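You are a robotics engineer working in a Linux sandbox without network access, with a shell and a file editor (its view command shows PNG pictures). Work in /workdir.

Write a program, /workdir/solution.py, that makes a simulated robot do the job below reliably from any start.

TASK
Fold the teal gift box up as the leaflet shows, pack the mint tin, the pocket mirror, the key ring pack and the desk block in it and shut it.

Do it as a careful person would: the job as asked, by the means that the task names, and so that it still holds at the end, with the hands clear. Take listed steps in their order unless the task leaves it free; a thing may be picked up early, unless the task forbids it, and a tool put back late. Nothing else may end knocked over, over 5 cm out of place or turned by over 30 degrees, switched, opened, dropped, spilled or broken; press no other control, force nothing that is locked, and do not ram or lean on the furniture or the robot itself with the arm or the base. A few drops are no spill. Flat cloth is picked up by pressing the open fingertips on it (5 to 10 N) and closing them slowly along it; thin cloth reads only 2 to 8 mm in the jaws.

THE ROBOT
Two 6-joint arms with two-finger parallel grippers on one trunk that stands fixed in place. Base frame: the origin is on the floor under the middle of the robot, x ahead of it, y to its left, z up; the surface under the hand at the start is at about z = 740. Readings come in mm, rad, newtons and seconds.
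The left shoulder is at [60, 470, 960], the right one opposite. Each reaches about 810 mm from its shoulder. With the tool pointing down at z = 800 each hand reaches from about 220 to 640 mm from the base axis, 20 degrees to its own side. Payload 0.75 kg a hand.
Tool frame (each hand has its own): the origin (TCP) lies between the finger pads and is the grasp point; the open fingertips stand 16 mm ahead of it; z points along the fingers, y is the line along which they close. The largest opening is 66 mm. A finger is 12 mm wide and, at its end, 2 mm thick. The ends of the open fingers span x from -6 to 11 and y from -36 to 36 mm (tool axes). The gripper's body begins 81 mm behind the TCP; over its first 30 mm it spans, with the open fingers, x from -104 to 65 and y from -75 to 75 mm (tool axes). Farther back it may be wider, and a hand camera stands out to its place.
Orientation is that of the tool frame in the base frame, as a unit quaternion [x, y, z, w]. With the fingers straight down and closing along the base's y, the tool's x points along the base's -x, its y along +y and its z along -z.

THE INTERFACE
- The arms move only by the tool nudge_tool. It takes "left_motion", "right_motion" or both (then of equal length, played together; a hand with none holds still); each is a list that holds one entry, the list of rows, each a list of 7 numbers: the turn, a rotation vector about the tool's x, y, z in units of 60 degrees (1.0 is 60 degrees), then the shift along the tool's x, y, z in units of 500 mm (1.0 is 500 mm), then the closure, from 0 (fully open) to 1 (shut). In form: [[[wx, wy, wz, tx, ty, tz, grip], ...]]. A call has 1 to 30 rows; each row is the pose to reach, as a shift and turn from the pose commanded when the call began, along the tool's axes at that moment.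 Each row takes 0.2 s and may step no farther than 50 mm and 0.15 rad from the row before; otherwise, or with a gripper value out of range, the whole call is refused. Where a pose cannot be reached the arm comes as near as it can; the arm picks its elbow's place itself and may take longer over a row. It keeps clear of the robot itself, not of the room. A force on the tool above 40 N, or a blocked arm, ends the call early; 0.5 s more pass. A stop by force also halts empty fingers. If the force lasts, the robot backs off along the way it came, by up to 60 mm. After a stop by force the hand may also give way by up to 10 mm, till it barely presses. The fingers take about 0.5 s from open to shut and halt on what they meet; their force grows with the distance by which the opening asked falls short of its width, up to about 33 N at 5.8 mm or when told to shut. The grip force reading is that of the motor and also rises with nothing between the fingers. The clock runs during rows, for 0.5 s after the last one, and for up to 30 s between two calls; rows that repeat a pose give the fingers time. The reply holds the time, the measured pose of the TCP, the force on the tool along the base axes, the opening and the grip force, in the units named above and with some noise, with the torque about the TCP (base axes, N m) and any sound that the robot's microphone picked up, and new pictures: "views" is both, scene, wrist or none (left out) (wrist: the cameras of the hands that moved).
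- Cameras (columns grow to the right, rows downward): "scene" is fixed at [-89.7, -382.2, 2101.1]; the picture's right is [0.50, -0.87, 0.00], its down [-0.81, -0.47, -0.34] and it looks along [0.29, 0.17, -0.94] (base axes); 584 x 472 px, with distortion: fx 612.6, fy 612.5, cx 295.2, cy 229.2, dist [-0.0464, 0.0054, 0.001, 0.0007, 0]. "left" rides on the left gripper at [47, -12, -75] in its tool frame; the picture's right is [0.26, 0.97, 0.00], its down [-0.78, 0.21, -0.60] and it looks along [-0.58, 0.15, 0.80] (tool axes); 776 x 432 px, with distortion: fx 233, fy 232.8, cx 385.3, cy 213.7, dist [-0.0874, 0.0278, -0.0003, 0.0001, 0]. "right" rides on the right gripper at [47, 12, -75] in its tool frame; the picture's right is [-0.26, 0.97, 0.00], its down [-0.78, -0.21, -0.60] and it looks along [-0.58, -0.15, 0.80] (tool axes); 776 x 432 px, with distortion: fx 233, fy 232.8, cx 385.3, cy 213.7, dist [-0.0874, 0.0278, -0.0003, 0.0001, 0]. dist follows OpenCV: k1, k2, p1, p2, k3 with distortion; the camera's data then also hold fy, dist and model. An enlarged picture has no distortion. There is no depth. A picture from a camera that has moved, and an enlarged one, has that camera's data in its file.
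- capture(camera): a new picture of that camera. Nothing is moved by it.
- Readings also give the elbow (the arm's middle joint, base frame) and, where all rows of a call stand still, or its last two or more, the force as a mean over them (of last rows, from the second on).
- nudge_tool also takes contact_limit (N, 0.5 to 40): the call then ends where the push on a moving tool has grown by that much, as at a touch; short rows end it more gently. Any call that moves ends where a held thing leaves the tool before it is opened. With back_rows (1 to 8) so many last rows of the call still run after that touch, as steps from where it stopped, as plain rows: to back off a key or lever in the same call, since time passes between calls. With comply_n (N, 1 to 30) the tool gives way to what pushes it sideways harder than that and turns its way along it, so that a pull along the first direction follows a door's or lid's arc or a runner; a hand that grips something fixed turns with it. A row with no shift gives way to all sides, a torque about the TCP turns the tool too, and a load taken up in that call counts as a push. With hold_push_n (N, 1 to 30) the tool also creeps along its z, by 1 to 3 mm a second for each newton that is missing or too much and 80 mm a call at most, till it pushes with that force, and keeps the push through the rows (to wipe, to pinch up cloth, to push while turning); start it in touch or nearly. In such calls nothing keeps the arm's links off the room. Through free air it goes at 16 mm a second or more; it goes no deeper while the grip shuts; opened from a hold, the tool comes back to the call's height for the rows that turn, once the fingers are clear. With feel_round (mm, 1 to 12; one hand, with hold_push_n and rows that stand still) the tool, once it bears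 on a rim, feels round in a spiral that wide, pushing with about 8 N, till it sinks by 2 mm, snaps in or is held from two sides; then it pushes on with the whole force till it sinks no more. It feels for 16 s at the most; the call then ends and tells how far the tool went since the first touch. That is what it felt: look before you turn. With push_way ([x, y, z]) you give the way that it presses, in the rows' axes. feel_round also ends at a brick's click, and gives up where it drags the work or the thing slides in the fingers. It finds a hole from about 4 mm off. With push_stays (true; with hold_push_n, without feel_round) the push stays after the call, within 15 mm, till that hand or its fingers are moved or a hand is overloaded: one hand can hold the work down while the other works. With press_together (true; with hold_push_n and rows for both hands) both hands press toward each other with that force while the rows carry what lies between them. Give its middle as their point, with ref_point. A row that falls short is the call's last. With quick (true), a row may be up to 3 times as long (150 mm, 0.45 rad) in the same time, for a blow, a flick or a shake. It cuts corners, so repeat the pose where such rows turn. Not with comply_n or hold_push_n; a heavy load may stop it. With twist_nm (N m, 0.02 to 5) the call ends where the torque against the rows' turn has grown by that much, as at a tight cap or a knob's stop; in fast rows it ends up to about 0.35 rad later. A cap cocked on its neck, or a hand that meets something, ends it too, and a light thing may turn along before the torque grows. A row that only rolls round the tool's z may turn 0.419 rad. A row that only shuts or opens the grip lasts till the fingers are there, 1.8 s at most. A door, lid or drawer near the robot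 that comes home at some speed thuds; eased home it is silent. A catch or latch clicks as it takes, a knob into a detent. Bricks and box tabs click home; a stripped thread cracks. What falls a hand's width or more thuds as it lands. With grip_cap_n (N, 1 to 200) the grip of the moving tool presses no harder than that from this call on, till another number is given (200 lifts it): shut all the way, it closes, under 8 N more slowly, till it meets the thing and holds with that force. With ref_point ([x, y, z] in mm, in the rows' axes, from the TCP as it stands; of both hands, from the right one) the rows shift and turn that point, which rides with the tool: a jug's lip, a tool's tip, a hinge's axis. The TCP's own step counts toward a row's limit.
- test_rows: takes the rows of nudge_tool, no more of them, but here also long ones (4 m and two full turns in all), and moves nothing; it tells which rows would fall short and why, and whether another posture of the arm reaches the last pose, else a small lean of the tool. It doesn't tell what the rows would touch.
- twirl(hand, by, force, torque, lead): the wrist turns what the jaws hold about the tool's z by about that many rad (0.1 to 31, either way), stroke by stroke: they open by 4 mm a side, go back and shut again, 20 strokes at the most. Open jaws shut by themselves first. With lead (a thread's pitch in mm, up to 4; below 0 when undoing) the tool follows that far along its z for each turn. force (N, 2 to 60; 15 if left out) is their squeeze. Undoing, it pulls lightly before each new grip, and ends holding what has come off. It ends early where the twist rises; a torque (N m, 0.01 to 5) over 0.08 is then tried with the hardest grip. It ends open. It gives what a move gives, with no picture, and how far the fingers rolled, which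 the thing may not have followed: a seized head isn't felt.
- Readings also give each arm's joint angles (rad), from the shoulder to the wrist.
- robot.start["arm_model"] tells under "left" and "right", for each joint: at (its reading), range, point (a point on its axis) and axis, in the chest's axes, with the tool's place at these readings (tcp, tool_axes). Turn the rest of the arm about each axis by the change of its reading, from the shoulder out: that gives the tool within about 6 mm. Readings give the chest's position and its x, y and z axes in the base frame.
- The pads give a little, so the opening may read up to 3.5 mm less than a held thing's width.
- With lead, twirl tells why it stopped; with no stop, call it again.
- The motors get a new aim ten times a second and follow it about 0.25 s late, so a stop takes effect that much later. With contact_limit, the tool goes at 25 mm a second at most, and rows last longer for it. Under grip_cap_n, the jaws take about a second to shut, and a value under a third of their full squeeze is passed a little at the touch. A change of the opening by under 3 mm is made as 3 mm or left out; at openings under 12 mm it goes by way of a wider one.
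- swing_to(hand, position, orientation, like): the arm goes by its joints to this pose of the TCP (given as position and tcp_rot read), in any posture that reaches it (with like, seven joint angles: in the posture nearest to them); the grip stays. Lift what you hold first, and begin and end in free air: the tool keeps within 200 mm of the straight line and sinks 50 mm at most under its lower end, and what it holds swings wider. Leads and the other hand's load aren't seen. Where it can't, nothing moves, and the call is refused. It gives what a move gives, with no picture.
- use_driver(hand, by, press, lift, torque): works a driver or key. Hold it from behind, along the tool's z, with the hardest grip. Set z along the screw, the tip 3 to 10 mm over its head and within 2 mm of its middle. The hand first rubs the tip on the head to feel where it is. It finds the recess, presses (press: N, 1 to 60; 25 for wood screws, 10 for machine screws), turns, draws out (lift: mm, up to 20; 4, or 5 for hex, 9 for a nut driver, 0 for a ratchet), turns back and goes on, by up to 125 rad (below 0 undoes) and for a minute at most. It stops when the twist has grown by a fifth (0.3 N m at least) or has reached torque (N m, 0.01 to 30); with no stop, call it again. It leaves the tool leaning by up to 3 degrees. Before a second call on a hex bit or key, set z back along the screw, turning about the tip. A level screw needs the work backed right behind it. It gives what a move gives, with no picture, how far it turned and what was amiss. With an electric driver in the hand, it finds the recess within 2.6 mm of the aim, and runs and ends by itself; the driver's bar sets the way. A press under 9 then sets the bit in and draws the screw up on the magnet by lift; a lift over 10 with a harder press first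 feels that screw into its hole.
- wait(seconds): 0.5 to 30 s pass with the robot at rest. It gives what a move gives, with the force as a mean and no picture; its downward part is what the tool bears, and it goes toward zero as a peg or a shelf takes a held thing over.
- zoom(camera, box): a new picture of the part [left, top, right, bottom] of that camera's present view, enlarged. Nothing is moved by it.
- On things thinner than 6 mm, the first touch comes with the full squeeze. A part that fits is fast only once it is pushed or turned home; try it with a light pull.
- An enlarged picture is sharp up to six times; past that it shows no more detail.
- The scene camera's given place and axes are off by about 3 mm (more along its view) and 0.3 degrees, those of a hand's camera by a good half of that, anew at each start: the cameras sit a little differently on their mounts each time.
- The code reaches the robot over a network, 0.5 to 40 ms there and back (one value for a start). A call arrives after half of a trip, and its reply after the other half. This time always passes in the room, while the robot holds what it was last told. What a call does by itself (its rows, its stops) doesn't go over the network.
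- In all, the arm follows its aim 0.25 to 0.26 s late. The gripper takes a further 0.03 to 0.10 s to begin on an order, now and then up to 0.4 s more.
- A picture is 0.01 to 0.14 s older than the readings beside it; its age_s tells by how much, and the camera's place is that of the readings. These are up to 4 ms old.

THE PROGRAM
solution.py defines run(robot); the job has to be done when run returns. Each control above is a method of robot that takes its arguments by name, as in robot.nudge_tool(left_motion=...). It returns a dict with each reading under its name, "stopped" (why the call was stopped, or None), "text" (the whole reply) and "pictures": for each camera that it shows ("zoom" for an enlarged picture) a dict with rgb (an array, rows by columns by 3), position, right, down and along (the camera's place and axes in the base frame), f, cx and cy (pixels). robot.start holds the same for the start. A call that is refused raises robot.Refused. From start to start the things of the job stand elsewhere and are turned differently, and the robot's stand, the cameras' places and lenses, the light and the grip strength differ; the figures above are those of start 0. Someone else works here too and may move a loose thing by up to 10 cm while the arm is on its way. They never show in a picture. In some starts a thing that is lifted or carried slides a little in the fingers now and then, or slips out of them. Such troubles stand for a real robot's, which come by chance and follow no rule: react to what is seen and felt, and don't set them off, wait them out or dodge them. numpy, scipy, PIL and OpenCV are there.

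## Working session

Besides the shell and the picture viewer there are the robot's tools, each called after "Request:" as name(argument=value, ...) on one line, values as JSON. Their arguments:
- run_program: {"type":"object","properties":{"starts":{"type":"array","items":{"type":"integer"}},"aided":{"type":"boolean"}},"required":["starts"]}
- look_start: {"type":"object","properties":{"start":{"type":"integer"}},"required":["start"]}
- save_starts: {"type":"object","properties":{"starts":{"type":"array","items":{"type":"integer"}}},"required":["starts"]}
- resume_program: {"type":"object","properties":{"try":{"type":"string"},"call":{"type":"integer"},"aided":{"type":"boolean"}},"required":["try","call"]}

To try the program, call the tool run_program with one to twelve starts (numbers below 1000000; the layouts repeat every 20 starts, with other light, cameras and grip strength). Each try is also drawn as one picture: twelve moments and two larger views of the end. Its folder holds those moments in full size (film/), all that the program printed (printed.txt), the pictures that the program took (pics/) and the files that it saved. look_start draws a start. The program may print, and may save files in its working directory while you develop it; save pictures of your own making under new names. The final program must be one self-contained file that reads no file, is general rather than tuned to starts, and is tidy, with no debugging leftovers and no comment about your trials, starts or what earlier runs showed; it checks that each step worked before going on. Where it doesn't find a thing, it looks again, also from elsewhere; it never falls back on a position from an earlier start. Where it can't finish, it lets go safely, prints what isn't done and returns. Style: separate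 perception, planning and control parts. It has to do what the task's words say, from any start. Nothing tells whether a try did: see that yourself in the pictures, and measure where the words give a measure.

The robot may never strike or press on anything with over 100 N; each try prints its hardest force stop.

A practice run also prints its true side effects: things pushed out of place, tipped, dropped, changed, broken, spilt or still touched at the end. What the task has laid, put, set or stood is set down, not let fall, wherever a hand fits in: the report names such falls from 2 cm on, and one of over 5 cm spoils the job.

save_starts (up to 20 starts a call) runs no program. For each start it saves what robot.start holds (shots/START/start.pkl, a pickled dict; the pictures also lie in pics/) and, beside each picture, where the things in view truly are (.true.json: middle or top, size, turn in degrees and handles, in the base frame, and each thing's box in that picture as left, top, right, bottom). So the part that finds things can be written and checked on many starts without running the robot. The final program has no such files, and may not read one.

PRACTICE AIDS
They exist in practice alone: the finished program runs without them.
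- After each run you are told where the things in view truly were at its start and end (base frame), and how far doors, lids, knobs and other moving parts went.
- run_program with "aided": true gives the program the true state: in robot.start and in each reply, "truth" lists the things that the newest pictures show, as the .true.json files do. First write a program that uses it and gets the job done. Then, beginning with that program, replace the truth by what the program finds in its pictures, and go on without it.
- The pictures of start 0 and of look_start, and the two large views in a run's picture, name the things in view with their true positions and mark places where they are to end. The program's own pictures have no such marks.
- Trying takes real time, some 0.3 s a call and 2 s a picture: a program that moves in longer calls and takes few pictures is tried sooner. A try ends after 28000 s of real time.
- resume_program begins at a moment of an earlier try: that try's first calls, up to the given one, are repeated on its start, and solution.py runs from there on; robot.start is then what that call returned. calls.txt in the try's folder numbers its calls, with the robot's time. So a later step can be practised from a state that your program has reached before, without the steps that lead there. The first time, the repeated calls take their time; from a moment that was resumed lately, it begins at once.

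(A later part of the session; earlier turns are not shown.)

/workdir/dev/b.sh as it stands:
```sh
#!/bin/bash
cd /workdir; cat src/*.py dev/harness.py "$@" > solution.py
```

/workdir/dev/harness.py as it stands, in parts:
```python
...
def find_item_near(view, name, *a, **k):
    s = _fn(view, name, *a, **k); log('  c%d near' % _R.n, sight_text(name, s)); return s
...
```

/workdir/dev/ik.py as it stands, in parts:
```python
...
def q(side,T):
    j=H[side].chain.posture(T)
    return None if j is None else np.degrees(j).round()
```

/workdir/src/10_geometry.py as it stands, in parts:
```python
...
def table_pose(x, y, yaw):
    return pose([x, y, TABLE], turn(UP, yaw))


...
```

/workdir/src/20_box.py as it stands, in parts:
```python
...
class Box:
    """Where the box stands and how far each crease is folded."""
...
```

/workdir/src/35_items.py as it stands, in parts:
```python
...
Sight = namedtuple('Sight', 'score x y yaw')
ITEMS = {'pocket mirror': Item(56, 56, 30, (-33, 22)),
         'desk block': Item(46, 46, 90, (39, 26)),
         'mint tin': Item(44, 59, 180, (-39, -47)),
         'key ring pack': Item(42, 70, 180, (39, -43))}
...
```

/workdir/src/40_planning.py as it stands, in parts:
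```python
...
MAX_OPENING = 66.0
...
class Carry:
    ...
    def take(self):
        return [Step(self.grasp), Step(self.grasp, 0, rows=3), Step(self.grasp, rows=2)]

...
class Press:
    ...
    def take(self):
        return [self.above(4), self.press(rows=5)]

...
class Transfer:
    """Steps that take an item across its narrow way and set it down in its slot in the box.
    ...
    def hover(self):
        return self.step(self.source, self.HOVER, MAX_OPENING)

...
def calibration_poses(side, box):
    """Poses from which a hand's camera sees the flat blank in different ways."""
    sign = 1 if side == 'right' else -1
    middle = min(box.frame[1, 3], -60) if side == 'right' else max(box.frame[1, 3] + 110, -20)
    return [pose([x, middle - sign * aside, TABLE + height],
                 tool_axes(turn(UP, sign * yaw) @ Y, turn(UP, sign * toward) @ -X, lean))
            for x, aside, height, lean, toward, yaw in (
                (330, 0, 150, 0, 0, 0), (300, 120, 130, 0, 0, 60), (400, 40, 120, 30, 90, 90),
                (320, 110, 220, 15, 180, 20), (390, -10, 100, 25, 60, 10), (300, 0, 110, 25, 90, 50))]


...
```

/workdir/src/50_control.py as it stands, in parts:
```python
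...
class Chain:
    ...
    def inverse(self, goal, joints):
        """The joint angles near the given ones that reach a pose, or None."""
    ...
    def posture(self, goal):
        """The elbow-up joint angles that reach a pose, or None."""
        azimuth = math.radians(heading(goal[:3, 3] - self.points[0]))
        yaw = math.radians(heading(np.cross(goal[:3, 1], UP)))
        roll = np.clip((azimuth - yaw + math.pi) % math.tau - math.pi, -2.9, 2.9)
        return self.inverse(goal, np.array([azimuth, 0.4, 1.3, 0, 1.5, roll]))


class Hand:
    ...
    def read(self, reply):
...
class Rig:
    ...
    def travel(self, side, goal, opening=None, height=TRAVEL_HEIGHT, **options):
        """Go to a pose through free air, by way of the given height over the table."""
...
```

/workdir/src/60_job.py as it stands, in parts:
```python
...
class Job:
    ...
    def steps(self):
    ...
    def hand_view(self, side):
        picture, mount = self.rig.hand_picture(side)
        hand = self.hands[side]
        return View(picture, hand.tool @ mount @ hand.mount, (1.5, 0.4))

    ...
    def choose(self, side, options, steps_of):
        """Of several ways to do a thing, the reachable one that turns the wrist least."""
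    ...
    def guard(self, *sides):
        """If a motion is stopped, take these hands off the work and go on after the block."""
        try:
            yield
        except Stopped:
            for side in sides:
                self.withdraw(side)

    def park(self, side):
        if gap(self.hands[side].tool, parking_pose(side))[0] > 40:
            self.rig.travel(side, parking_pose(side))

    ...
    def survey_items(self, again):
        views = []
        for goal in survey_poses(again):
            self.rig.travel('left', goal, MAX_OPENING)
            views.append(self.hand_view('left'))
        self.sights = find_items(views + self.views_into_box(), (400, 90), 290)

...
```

```bash
cd /workdir && cat dev/harness.py dev/dry.py dev/p0.py dev/ik.py dev/mont.py
```

```text
# ---------------------------------------------------------------- dev harness
import glob, os, pickle, time, traceback
cv2.setNumThreads(1)
np.set_printoptions(precision=1, suppress=True, linewidth=170)
_LOG = open('out.txt', 'w')
def log(*a): print(*a, file=_LOG, flush=True)
def V(v, p=1): return '[' + ' '.join('%.*f' % (p, x) for x in np.ravel(v)) + ']'
class Proxy:
    def __init__(s, robot): s.r = robot; s.start = robot.start; s.n = 0; s.t = robot.start['time_s']; s.truth = {}; s.Refused = getattr(robot, 'Refused', KeyError)
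    def __getattr__(s, name):
        def call(**k):
            r = getattr(s.r, name)(**k); s.n += 1; s.t = r.get('time_s', s.t)
            if r.get('pictures'): s.truth.update({tname(t): t for t in r.get('truth') or []})
            t = [l[:130] for l in r.get('text', '').splitlines() if not l.startswith(('left_', 'right_', 'time_s', 'chest')) and len(l) > 3 and 'joints allow' not in l and 'stops so far' not in l and 'picture' not in l and '.png' not in l]
            if t and not r.get('pictures'): log('  TEXT', s.n, t)
            return r
        return call
def tname(t): return t['name'].replace('teal gift box', '').strip()
def short(n): return ''.join(w[0] for w in n.split())
def anc(n):
    p = PANELS[n].parent
    return [] if p in (None, 'base') else [p] + anc(p)
def truth_box(box, T):
    box = Box(box.frame, box.angles)
    for n in FOLDS:
        if n in T: box.angles[n] = T[n]['now']
    if '' in T: box.frame = table_pose(*T['']['centre'][:2], T['']['yaw'])
    if 'lid' in T and 'back wall' not in T:
        d = apply(inv(box.frame), T['lid']['pivot']) - PANELS['back wall'].crease
        a = math.degrees(math.asin(np.clip(d[2] / 51.7, -1, 1))); box.angles['back wall'] = a if a < 55 else math.degrees(math.acos(np.clip(d[1] / 51.7, -1, 1)))
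    x0 = np.r_[box.frame[:2, 3], heading(box.frame[:3, 0])]
    def res(x):
        b = Box(table_pose(*x), box.angles); F = b.panel_frames(); r = list((x - x0) * .001)
        if '' in T: r += list(x[:2] - T['']['centre'][:2]) + [wrap(x[2] - T['']['yaw'])]
        for n in ('left side', 'right side', 'front wall', 'back wall'):
            if n in T:
                p = PANELS[n]; ax = b.direction(np.cross(p.outward, UP)); d = np.array(T[n]['pivot']) - apply(b.frame, p.crease)
                r += list((d - ax * (d @ ax) * n.endswith('side'))[:2])
        return r
    box.frame = table_pose(*least_squares(res, x0, loss='soft_l1').x)
    return box
def xyz(F): return np.r_[F[:2, 3], heading(F[:3, 0]) % 360]
def pack_view(v):
    p = dict(v.picture); p['rgb'] = cv2.imencode('.jpg', p['rgb'], [1, 97])[1]
    return p, v.eye, tuple(v.slack[[0, 3]])
_track = track
def track(box, views, searches):
    fit = _track(box, views, searches); track.last = (box, views, searches, fit); return fit
_look = Job.look
def dev_look(self, side, *searches):
    R = self.rig.robot; R.truth = {}
    try: _look(self, side, *searches)
    finally:
        box, views, searches, fit = track.last; tb = truth_box(self.box, R.truth); A = self.box.angles
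        pickle.dump(dict(prior=(box.frame, box.angles), views=[pack_view(v) for v in views], searches=searches, truth=(tb.frame, tb.angles), seen=[n for n in R.truth if n in PANELS], side=side), open('look_%04d.pkl' % R.n, 'wb'))
        unk = [n for o in searches for n in o[0]]; d = xyz(self.box.frame) - xyz(tb.frame)
        txt = ' '.join('%s=%.0f%s' % (short(n), A[n], '(%.0f!)' % tb.angles[n] if abs(A[n] - tb.angles[n]) > 2.5 else '') for n in FOLDS if n in unk and abs(A[n]) + abs(tb.angles[n]) > 1 or abs(A[n] - tb.angles[n]) > 4)
        log('t%.0f c%d %s' % (R.t, R.n, side[0]), V(xyz(self.box.frame), 0), 'e' + V(d), 'z%.1f' % (fit.eyes[0] - views[0].eye)[2, 3], fit.matches, txt)
Job.look = dev_look
_guard = Job.guard
@contextlib.contextmanager
def dev_guard(self, *sides):
    with _guard(self, *sides):
        try: yield
        except Stopped as e:
            log('  STOP c%d' % self.rig.robot.n, [f.name for f in traceback.extract_tb(e.__traceback__)][1:4], str(e)[:60]); raise
Job.guard = dev_guard
_send = Rig.send
_TR = open('trace.txt', 'w')
def dev_send(self, rows, **k):
    n0 = self.robot.n
    try: _send(self, rows, **k)
    finally:
        st = [f.name for f in traceback.extract_stack()[:-1] if f.name not in ('move', '<module>', 'run', 'dev_look')][-2:]
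        print('c%d' % self.robot.n, '/'.join(st), *['%s e%s F%s w%.1f s%.0f' % (s[0], V((h.tool - h.aimed_tool)[:3, 3]), V(h.force, 0), h.width, h.squeeze) for s, h in self.hands.items() if s in rows], file=_TR, flush=True)
Rig.send = dev_send
_hv = Job.hand_view
def dev_hand_view(self, side):
    v = _hv(self, side); R = self.rig.robot
    if traceback.extract_stack()[-2].name != 'look':
        pickle.dump(dict(view=pack_view(v), truth={n: R.truth[n] for n in R.truth if n in ITEMS}, box=self.box.frame, by=traceback.extract_stack()[-2].name), open('item_%04d.pkl' % R.n, 'wb'))
    return v
Job.hand_view = dev_hand_view
def sight_text(n, s):
    t = _R.truth.get(n); sp = ITEMS[n].spin
    return '%s %.2f ' % (n[:4], s.score) + (V([s.x - t['centre'][0], s.y - t['centre'][1], (s.yaw - t['yaw'] + sp / 2) % sp - sp / 2], 0) if t else V(s[1:], 0))
_fi, _fn = find_items, find_item_near
def find_items(*a):
    F = _fi(*a); log('  c%d survey' % _R.n, *[sight_text(n, s) for n, s in F.items()]); return F
def find_item_near(view, name, *a, **k):
    s = _fn(view, name, *a, **k); log('  c%d near' % _R.n, sight_text(name, s)); return s
_cal = calibrate
def calibrate(chains, S, c):
    arms, sc = _cal(chains, S, c); pickle.dump((S, c, {k: vars(v) for k, v in chains.items()}) if 0 else ([tuple(s) for s in S], c, {k: vars(v) for k, v in chains.items()}), open('cal.pkl', 'wb'))
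    E = np.array([(chains[s.side].forward(s.joints + arms[s.side][0]) @ s.mount @ arms[s.side][1] - sc @ s.eye)[:3, 3] for s in S])
    calibrate.text = 'cal n=%d ' % len(S) + ' '.join(k[0] + V(np.degrees(a[0])) + V(a[1][:3, 3]) for k, a in arms.items()) + ' scene' + V(apply(sc, c) - c) + ' res' + V(E.std(0))
    return arms, sc
def ckpt(job, name):
    R = job.rig.robot
    d = {k: v for k, v in vars(job).items() if k not in ('rig', 'hands', 'box', 'scene', 'sights')}
    H = {s: ({k: v for k, v in vars(h).items() if k != 'chain'}, vars(h.chain)) for s, h in job.hands.items()}
    pickle.dump(dict(job=d, hands=H, box=vars(job.box), t=R.t, n=R.n, scene=job.scene.picture, new=1), open(f'ck_{name}.pkl', 'wb')); log('CKPT', name, 'call', R.n, 't %.0f' % R.t, 'wall %.0f cpu %.0f' % (time.time() - T0, time.process_time()))
def load(job, d, R):
    vars(job).update(d['job']); job.rig = Rig.__new__(Rig); job.rig.robot = R; job.rig.clicks = 0; job.rig.hands = job.hands = {}
    for s, (v, c) in d['hands'].items():
        h = job.hands[s] = Hand.__new__(Hand); vars(h).update(v); h.chain = Chain.__new__(Chain); vars(h.chain).update(c)
    job.box = Box(None); vars(job.box).update(d['box']); R.n = d['n']; job.scene = View(d['scene'], camera_pose(d['scene'])); job.sights = {}
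def begin(robot):
    global _R
    R = _R = Proxy(robot)
    if robot.start['time_s'] == 0: return Job(R), None
    for f in ([DRY] if 'DRY' in globals() else sorted(glob.glob('/workdir/runs/*/ck_*.pkl'))[::-1]):
        d = pickle.load(open(f, 'rb'))
        if 'new' in d and ('DRY' in globals() or abs(d['t'] - R.t) < 2.5 and all(np.allclose(d['hands'][s][0]['reading'][:3, 3], robot.start[s + '_position'], atol=.6) for s in ('left', 'right'))):
            job = Job.__new__(Job); load(job, d, R); log('resumed', f); return job, os.path.basename(f)[3:-4]
    raise RuntimeError('no checkpoint')
def stages(job): return [f for _, f in job.steps()]
def run(robot):
    global T0
    T0 = time.time(); job, done = begin(robot); S = stages(job); names = [f.__name__ for f in S]
    try:
        for f in S[names.index(done) + 1 if done in names else 0:]:
            f()
            if f.__name__ == 'find_blank': log(getattr(calibrate, 'text', ''))
            ckpt(job, f.__name__)
        log('DONE')
    except Exception as e:
        log('FAILED', e if isinstance(e, GiveUp) else traceback.format_exc()[-700:])
        if 'DRY' in globals(): raise
    log('end wall %.0f' % (time.time() - T0))
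# kinematic dry run of solution.py with a toy world.  usage: dry.py START | runs/NNN/ck_x.pkl
import sys,pickle,os,json,traceback,numpy as np
arg=sys.argv[1];ck=None if arg.isdigit() else os.path.abspath(arg);os.makedirs('/tmp/dry',exist_ok=True);os.chdir('/tmp/dry')
g={'DRY':ck};exec(open('/workdir/solution.py').read(),g);s0=arg if not ck else str(int(ck.split('start')[1].split('/')[0])%20)
start=pickle.load(open(f'/workdir/shots/{s0}/start.pkl','rb'));T={t['name']:t for t in json.load(open(f'/workdir/shots/{s0}/pics/000_scene.true.json'))['things']}
if ck: start['time_s']=1
Job=g['Job'];Sight=g['Sight'];sim=[0]
class R:
    Refused=KeyError
    def __getattr__(s,n):
        def f(**k):
            for key in ('left_motion','right_motion'):
                if key in k: rows=np.array(k[key][0]);assert len(rows)<=30 and np.isfinite(rows).all()
            sim[0]+=k.get('seconds',0)+(len(rows)*.2+.5 if n=='nudge_tool' else 0)
            return {'stopped':None,'text':'','pictures':{},'time_s':sim[0]}
        return f
r=R();r.start=start;held=[None];lo={}
def note(s,r):
    for h in s.hands.values(): h.joints=h.aim;h.reading=h.chain.forward(h.aim);h.width=h.opening if h.opening>0 or not held[0] else held[0]
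    return r
g['Rig'].note=note
def after(name,f):
    o=getattr(Job,name)
    def w(j,*a,**k):
        x=o(j,*a,**k);f(j,*a);return x
    w.__name__=name;setattr(Job,name,w)
cur=[None];o_ff=Job.fold_flap
def ff(j,names,*a,**k): cur[0]=names;return o_ff(j,names,*a,**k)
Job.fold_flap=ff
def setf(a): return lambda j,*_:j.box.angles.update({cur[0][-1]:a})
after('pry',setf(30));after('pinch_and_roll',setf(78));after('fold_over',setf(90))
def up(**k): return lambda j,*_:j.box.angles.update({n.replace('_',' '):v for n,v in k.items()})
after('press_tabs',up(front_wall=90,wall_top=84,inner_wall=95));after('raise_lid',up(back_wall=32,lid=12));after('sweep_shut',up(back_wall=90,lid=90))
def look(j,side,*s):
    st=[f.name for f in traceback.extract_stack()];A=j.box.angles
    if st[-3]=='raise_front': A['front wall']=50
    if st[-3]=='lift_lid' and s: A['back wall']=6;A['lid']=7
    if st[-2]=='push_ear': n=list(s[0][0])[0];A[n]+=12
    if st[-3]=='fold_side' and A[cur[0][0]]>85:
        for n in s[1:]: A[list(n[0])[0]]=-32
Job.look=look
def find_blank(j):
    j.box.frame=g['table_pose'](*T['teal gift box']['centre'][:2],T['teal gift box']['yaw'])
    for side,other in (('right','left'),('left','right')):
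        j.park(other)
        for p in g['calibration_poses'](side,j.box):
            with j.guard(side): j.rig.travel(side,p,66,height=0)
Job.find_blank=find_blank
Job.hand_view=lambda j,s:None;Job.scene_view=lambda j,**k:None
g['find_items']=lambda *a:{n:Sight(1,*T[n]['centre'][:2],T[n]['yaw']) if n in T else Sight(1,400,150,0) for n in g['ITEMS']}
def near(v,n,s,*a,**k): held[0]=g['ITEMS'][n].width;return s
g['find_item_near']=near
def packed(j,*a): held[0]=None;return True
Job.is_packed=packed
if 'dry_hook' in g: g['dry_hook'](globals())
try: g['run'](r)
finally: print(arg,'sim %.0f'%sim[0],[l[:170] for l in open('out.txt') if 'CKPT' not in l and 'end wall' not in l][:4])
import os; os.environ['OPENBLAS_NUM_THREADS']='1'
import glob,pickle,json,time,sys
for f in sorted(glob.glob('/workdir/src/[123]*.py')): exec(open(f).read())
np.set_printoptions(precision=1,suppress=True,linewidth=200)
def draw(view,box,eye=None,scale=1):
    v=moved(view,view.eye if eye is None else eye);im=cv2.resize(v.picture['rgb'],None,fx=scale,fy=scale)
    for P,c in ((teal_borders(box,v)[0],(255,0,0)),(match_borders(box,v,2)[0],(255,255,0))):
        for p in (v.pixels(P)+.5)*scale-.5: cv2.circle(im,tuple(np.round(p).astype(int).tolist()),1,c,-1)
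    return im
def sheet(ims,cols,w=776,name='/workdir/pics/m.png'):
    h=max(int(i.shape[0]*w/i.shape[1]) for i in ims);o=np.zeros((h*((len(ims)-1)//cols+1),w*cols,3),np.uint8)
    for k,i in enumerate(ims):
        i=cv2.resize(i,(w,int(i.shape[0]*w/i.shape[1])),interpolation=cv2.INTER_AREA);o[k//cols*h:k//cols*h+len(i),k%cols*w:k%cols*w+w]=i
    cv2.imwrite(name,o[...,::-1])
def short(n): return ''.join(w[0] for w in n.split())
import pickle,os,numpy as np
os.makedirs('/tmp/dry',exist_ok=True);os.chdir('/tmp/dry')
exec(open('/workdir/solution.py').read())
ST=pickle.load(open('/workdir/shots/10/start.pkl','rb'));H={s:Hand(s,ST) for s in ('left','right')}
def q(side,T):
    j=H[side].chain.posture(T)
    return None if j is None else np.degrees(j).round()
import sys
from PIL import Image, ImageDraw
def mont(fs,cols,out='/workdir/pics/m.png',scale=1):
    ims=[Image.open(f).convert('RGB') for f in fs]
    ims=[i.resize((int(i.width*scale),int(i.height*scale))) for i in ims]
    w=max(i.width for i in ims);h=max(i.height for i in ims)
    W=Image.new('RGB',(w*cols,h*((len(ims)+cols-1)//cols)))
    for k,i in enumerate(ims):
        ImageDraw.Draw(i).text((3,3),fs[k].split('/')[-1],fill=(255,255,0))
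        W.paste(i,(w*(k%cols),h*(k//cols)))
    W.save(out)
if __name__=='__main__':
    mont(sys.argv[3:],int(sys.argv[1]),scale=float(sys.argv[2]))
```

```bash
cd /workdir && sed -i 's/(400, 40, 120, 30, 90, 90)/(380, 50, 120, 30, 90, 90)/' src/40_planning.py && dev/b.sh && for s in 0 1 2 3 4 5 6 7 8 9 10 11 12 13 14 15 16 17 18 19; do timeout 120 python3 dev/dry.py $s 2>&1 | tail -1 | cut -c1-420; done
```

```text
0 sim 806 ["  STOP c10 ['find_blank', 'travel', 'posture'] the left hand cannot reach [380.  30. 860.]\n", '\n', 'DONE\n']
1 sim 811 ["  STOP c10 ['find_blank', 'travel', 'posture'] the left hand cannot reach [380.  30. 860.]\n", '\n', 'DONE\n']
2 sim 816 ["  STOP c10 ['find_blank', 'travel', 'posture'] the left hand cannot reach [380.  33. 860.]\n", '\n', 'DONE\n']
3 sim 809 ["  STOP c10 ['find_blank', 'travel', 'posture'] the left hand cannot reach [380.  30. 860.]\n", '\n', 'DONE\n']
4 sim 813 ["  STOP c10 ['find_blank', 'travel', 'posture'] the left hand cannot reach [380.  60. 860.]\n", '\n', 'DONE\n']
5 sim 812 ["  STOP c10 ['find_blank', 'travel', 'posture'] the left hand cannot reach [380.  30. 860.]\n", '\n', 'DONE\n']
6 sim 813 ["  STOP c10 ['find_blank', 'travel', 'posture'] the left hand cannot reach [380.  30. 860.]\n", '\n', 'DONE\n']
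7 sim 816 ["  STOP c10 ['find_blank', 'travel', 'posture'] the left hand cannot reach [380.  30. 860.]\n", '\n', 'DONE\n']
8 sim 808 ["  STOP c10 ['find_blank', 'travel', 'posture'] the left hand cannot reach [380.  30. 860.]\n", '\n', 'DONE\n']
9 sim 812 ["  STOP c10 ['find_blank', 'travel', 'posture'] the left hand cannot reach [380.  30. 860.]\n", '\n', 'DONE\n']
10 sim 819 ["  STOP c10 ['find_blank', 'travel', 'posture'] the left hand cannot reach [380.  30. 860.]\n", '\n', 'DONE\n']
11 sim 809 ["  STOP c10 ['find_blank', 'travel', 'posture'] the left hand cannot reach [380.  30. 860.]\n", '\n', 'DONE\n']
12 sim 812 ["  STOP c10 ['find_blank', 'travel', 'posture'] the left hand cannot reach [380.  30. 860.]\n", '\n', 'DONE\n']
13 sim 811 ["  STOP c10 ['find_blank', 'travel', 'posture'] the left hand cannot reach [380.  58. 860.]\n", '\n', 'DONE\n']
14 sim 812 ["  STOP c10 ['find_blank', 'travel', 'posture'] the left hand cannot reach [380. 124. 860.]\n", '\n', 'DONE\n']
15 sim 813 ["  STOP c10 ['find_blank', 'travel', 'posture'] the left hand cannot reach [380.  30. 860.]\n", '\n', 'DONE\n']
16 sim 809 ["  STOP c10 ['find_blank', 'travel', 'posture'] the left hand cannot reach [380.  30. 860.]\n", '\n', 'DONE\n']
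17 sim 807 ["  STOP c10 ['find_blank', 'travel', 'posture'] the left hand cannot reach [380.  30. 860.]\n", '\n', 'DONE\n']
18 sim 819 ["  STOP c10 ['find_blank', 'travel', 'posture'] the left hand cannot reach [380.  30. 860.]\n", '\n', 'DONE\n']
19 sim 812 ["  STOP c10 ['find_blank', 'travel', 'posture'] the left hand cannot reach [380.  30. 860.]\n", '\n', 'DONE\n']
```

```bash
cd /workdir && cat > /tmp/a.py <<'E'
exec(open('/workdir/dev/ik.py').read())
np.set_printoptions(precision=1,suppress=True)
print(np.degrees(H['left'].chain.limits).round())
for side in ('right','left'):
  for yb in (-40,-170,-276):
    b=Box(table_pose(350,yb,180))
    print(side,yb)
    for p in calibration_poses(side,b): print('  ',p[:3,3],q(side,p))
E
python3 /tmp/a.py
```

```text
[[-175.  175.]
 [-104.   70.]
 [   2.  178.]
 [-175.  175.]
 [-105.  126.]
 [-175.  175.]]
right -40
   [330. -60. 890.] [57. 31. 77.  0. 71. 57.]
   [ 300. -180.  870.] [ 50.  14. 111.  -0.  56. -10.]
   [ 380. -110.  860.] [ 39.  23. 104.  37.  40. -77.]
   [ 320. -170.  960.] [44. 17. 88. 10. 86. 22.]
   [390. -50. 840.] [50. 30. 94.  8. 31. 34.]
   [300. -60. 850.] [ 54.  22. 106.  26.  34. -16.]
right -170
   [ 330. -170.  890.] [ 48.  16. 102.   0.  62.  48.]
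   [ 300. -290.  870.] [ 37.   1. 128.  -0.  51. -23.]
   [ 380. -220.  860.] [ 25.  14. 118.  42.  42. -96.]
   [ 320. -280.  960.] [ 31.   4. 105.   8.  83.  10.]
   [ 390. -160.  840.] [ 39.  19. 114.  21.  25.  12.]
   [ 300. -170.  850.] [ 42.  10. 125.  36.  33. -37.]
right -276
   [ 330. -276.  890.] [ 36.   4. 119.   0.  57.  36.]
   [ 300. -396.  870.] [ 17.  -7. 137.  -0.  49. -43.]
   [ 380. -326.  860.] [   8.   10.  125.   41.   49. -111.]
   [ 320. -386.  960.] [ 15.  -3. 114.   4.  83.  -6.]
   [ 390. -266.  840.] [ 24.  11. 127.  35.  26. -15.]
   [ 300. -276.  850.] [ 25.   2. 138.  40.  37. -57.]
left -40
   [330.  70. 890.] [56. 30. 80.  0. 70. 56.]
   [300. 190. 870.] [ 49.  12. 112.  -0.  55. -11.]
   [380. 120. 860.] None
   [320. 180. 960.] [43. 15. 90. 10. 86. 21.]
   [390.  60. 840.] [49. 29. 96.  9. 31. 33.]
   [300.  70. 850.] [ 53.  21. 108.  27.  34. -18.]
left -170
   [330. -20. 890.] [61. 47. 48.  0. 84. 61.]
   [300. 100. 870.] [57. 24. 94. -0. 62. -3.]
   [380.  30. 860.] None
   [320.  90. 960.] [51. 28. 70. 12. 91. 30.]
   [390. -30. 840.] [56. 41. 74.  3. 40. 44.]
   [300. -20. 850.] [59. 32. 88. 20. 40. -4.]
left -276
   [330. -20. 890.] [61. 47. 48.  0. 84. 61.]
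   [300. 100. 870.] [57. 24. 94. -0. 62. -3.]
   [380.  30. 860.] None
   [320.  90. 960.] [51. 28. 70. 12. 91. 30.]
   [390. -30. 840.] [56. 41. 74.  3. 40. 44.]
   [300. -20. 850.] [59. 32. 88. 20. 40. -4.]
```

```bash
cd /workdir && cat > /tmp/a.py <<'E'
exec(open('/workdir/dev/ik.py').read())
np.set_printoptions(precision=2,suppress=True)
for s in H: print(s,H[s].chain.axes,H[s].chain.rest,H[s].chain.points)
E
python3 /tmp/a.py
```

```text
left [[ 0.    0.   -1.  ]
 [ 0.5   0.87  0.  ]
 [ 0.5   0.87  0.  ]
 [-0.86  0.5   0.1 ]
 [ 0.5   0.87 -0.  ]
 [ 0.02 -0.01  1.  ]] [0.52 0.02 1.65 0.   1.49 0.52] [[  60.   469.9  912. ]
 [  60.   469.9  960. ]
 [ 117.   437.  1258.7]
 [ 289.4  337.5 1239.1]
 [ 375.6  287.8 1229.3]
 [ 373.9  288.6 1124.5]]
right [[ 0.    0.    1.  ]
 [-0.8   0.61  0.  ]
 [-0.8   0.61  0.  ]
 [ 0.61  0.8   0.  ]
 [-0.8   0.61  0.  ]
 [-0.01 -0.02 -1.  ]] [0.92 0.35 1.21 0.   1.6  0.91] [[  60.  -470.1  912. ]
 [  60.  -470.1  960. ]
 [ 156.8 -342.9 1220.8]
 [ 277.9 -183.8 1221.6]
 [ 338.5 -104.2 1222. ]
 [ 337.1 -106.1 1117.3]]
```

```bash
cd /workdir && python3 - <<'E'
import re
p='src/50_control.py';s=open(p).read()
s=s.replace("""        return self.inverse(goal, np.array([azimuth, 0.4, 1.3, 0, 1.5, roll]))""","""        sense = self.axes[0, 2]
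        return self.inverse(goal, np.array([sense * azimuth, 0.4, 1.3, 0, 1.5, sense * roll]))""")
open(p,'w').write(s)
E
sed -i 's/(380, 50, 120, 30, 90, 90)/(400, 40, 120, 30, 90, 90)/' src/40_planning.py && dev/b.sh && for s in 0 1 4 7 10 13 14 15 17; do timeout 120 python3 dev/dry.py $s 2>&1 | tail -1 | cut -c1-420; done
```

```text
0 sim 809 ['\n', 'DONE\n']
1 sim 812 ['\n', 'DONE\n']
4 sim 814 ['\n', 'DONE\n']
7 sim 815 ['\n', 'DONE\n']
10 sim 812 ['\n', 'DONE\n']
13 sim 815 ['\n', 'DONE\n']
14 sim 815 ['\n', 'DONE\n']
15 sim 813 ['\n', 'DONE\n']
17 sim 811 ['\n', 'DONE\n']
```

```bash
cd /workdir && cat > dev/x1.py <<'E'

def stages(job):
    def probe():
        job.park('right')
        job.survey_items(False)
        for name in ITEMS:
            t = _R.truth.get(name)
            if not t: continue
            s = Sight(1, t['centre'][0] + 3, t['centre'][1] - 2, t['yaw'] + 3); item = ITEMS[name]
            lean = 28 if item.slot[1] > 0 else 16
            with job.guard('left'):
                P = lambda way: Transfer(job.box, name, s, *way)
                way = job.choose('left', [(spin, lean) for spin in range(0, 360, item.spin)], lambda w: [P(w).hover()] + P(w).take()[:1])
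                job.rig.travel('left', P(way).hover().tool, MAX_OPENING, height=100)
                find_item_near(job.hand_view('left'), name, s)
        job.sights = {}
        job.park('left')
    S = [f for _, f in job.steps()]
    return S[:1] + [probe] + S[1:]
E
dev/b.sh dev/x1.py && python3 dev/dry.py 3 | tail -2
```

```text
3 sim 44 ['\n', 'FAILED Traceback (most recent call last):\n', '  File "<string>", line 2139, in run\n', '  File "<string>", line 2151, in probe\n']
Traceback (most recent call last):
  File "/workdir/dev/dry.py", line 56, in <module>
    try: g['run'](r)
         ~~~~~~~~^^^
  File "<string>", line 2139, in run
  File "<string>", line 2151, in probe
  File "<string>", line 1913, in survey_items
  File "<string>", line 1916, in views_into_box
  File "<string>", line 1402, in travel
  File "<string>", line 1269, in posture
Stopped: the left hand cannot reach [ 329. -111.  921.]
```

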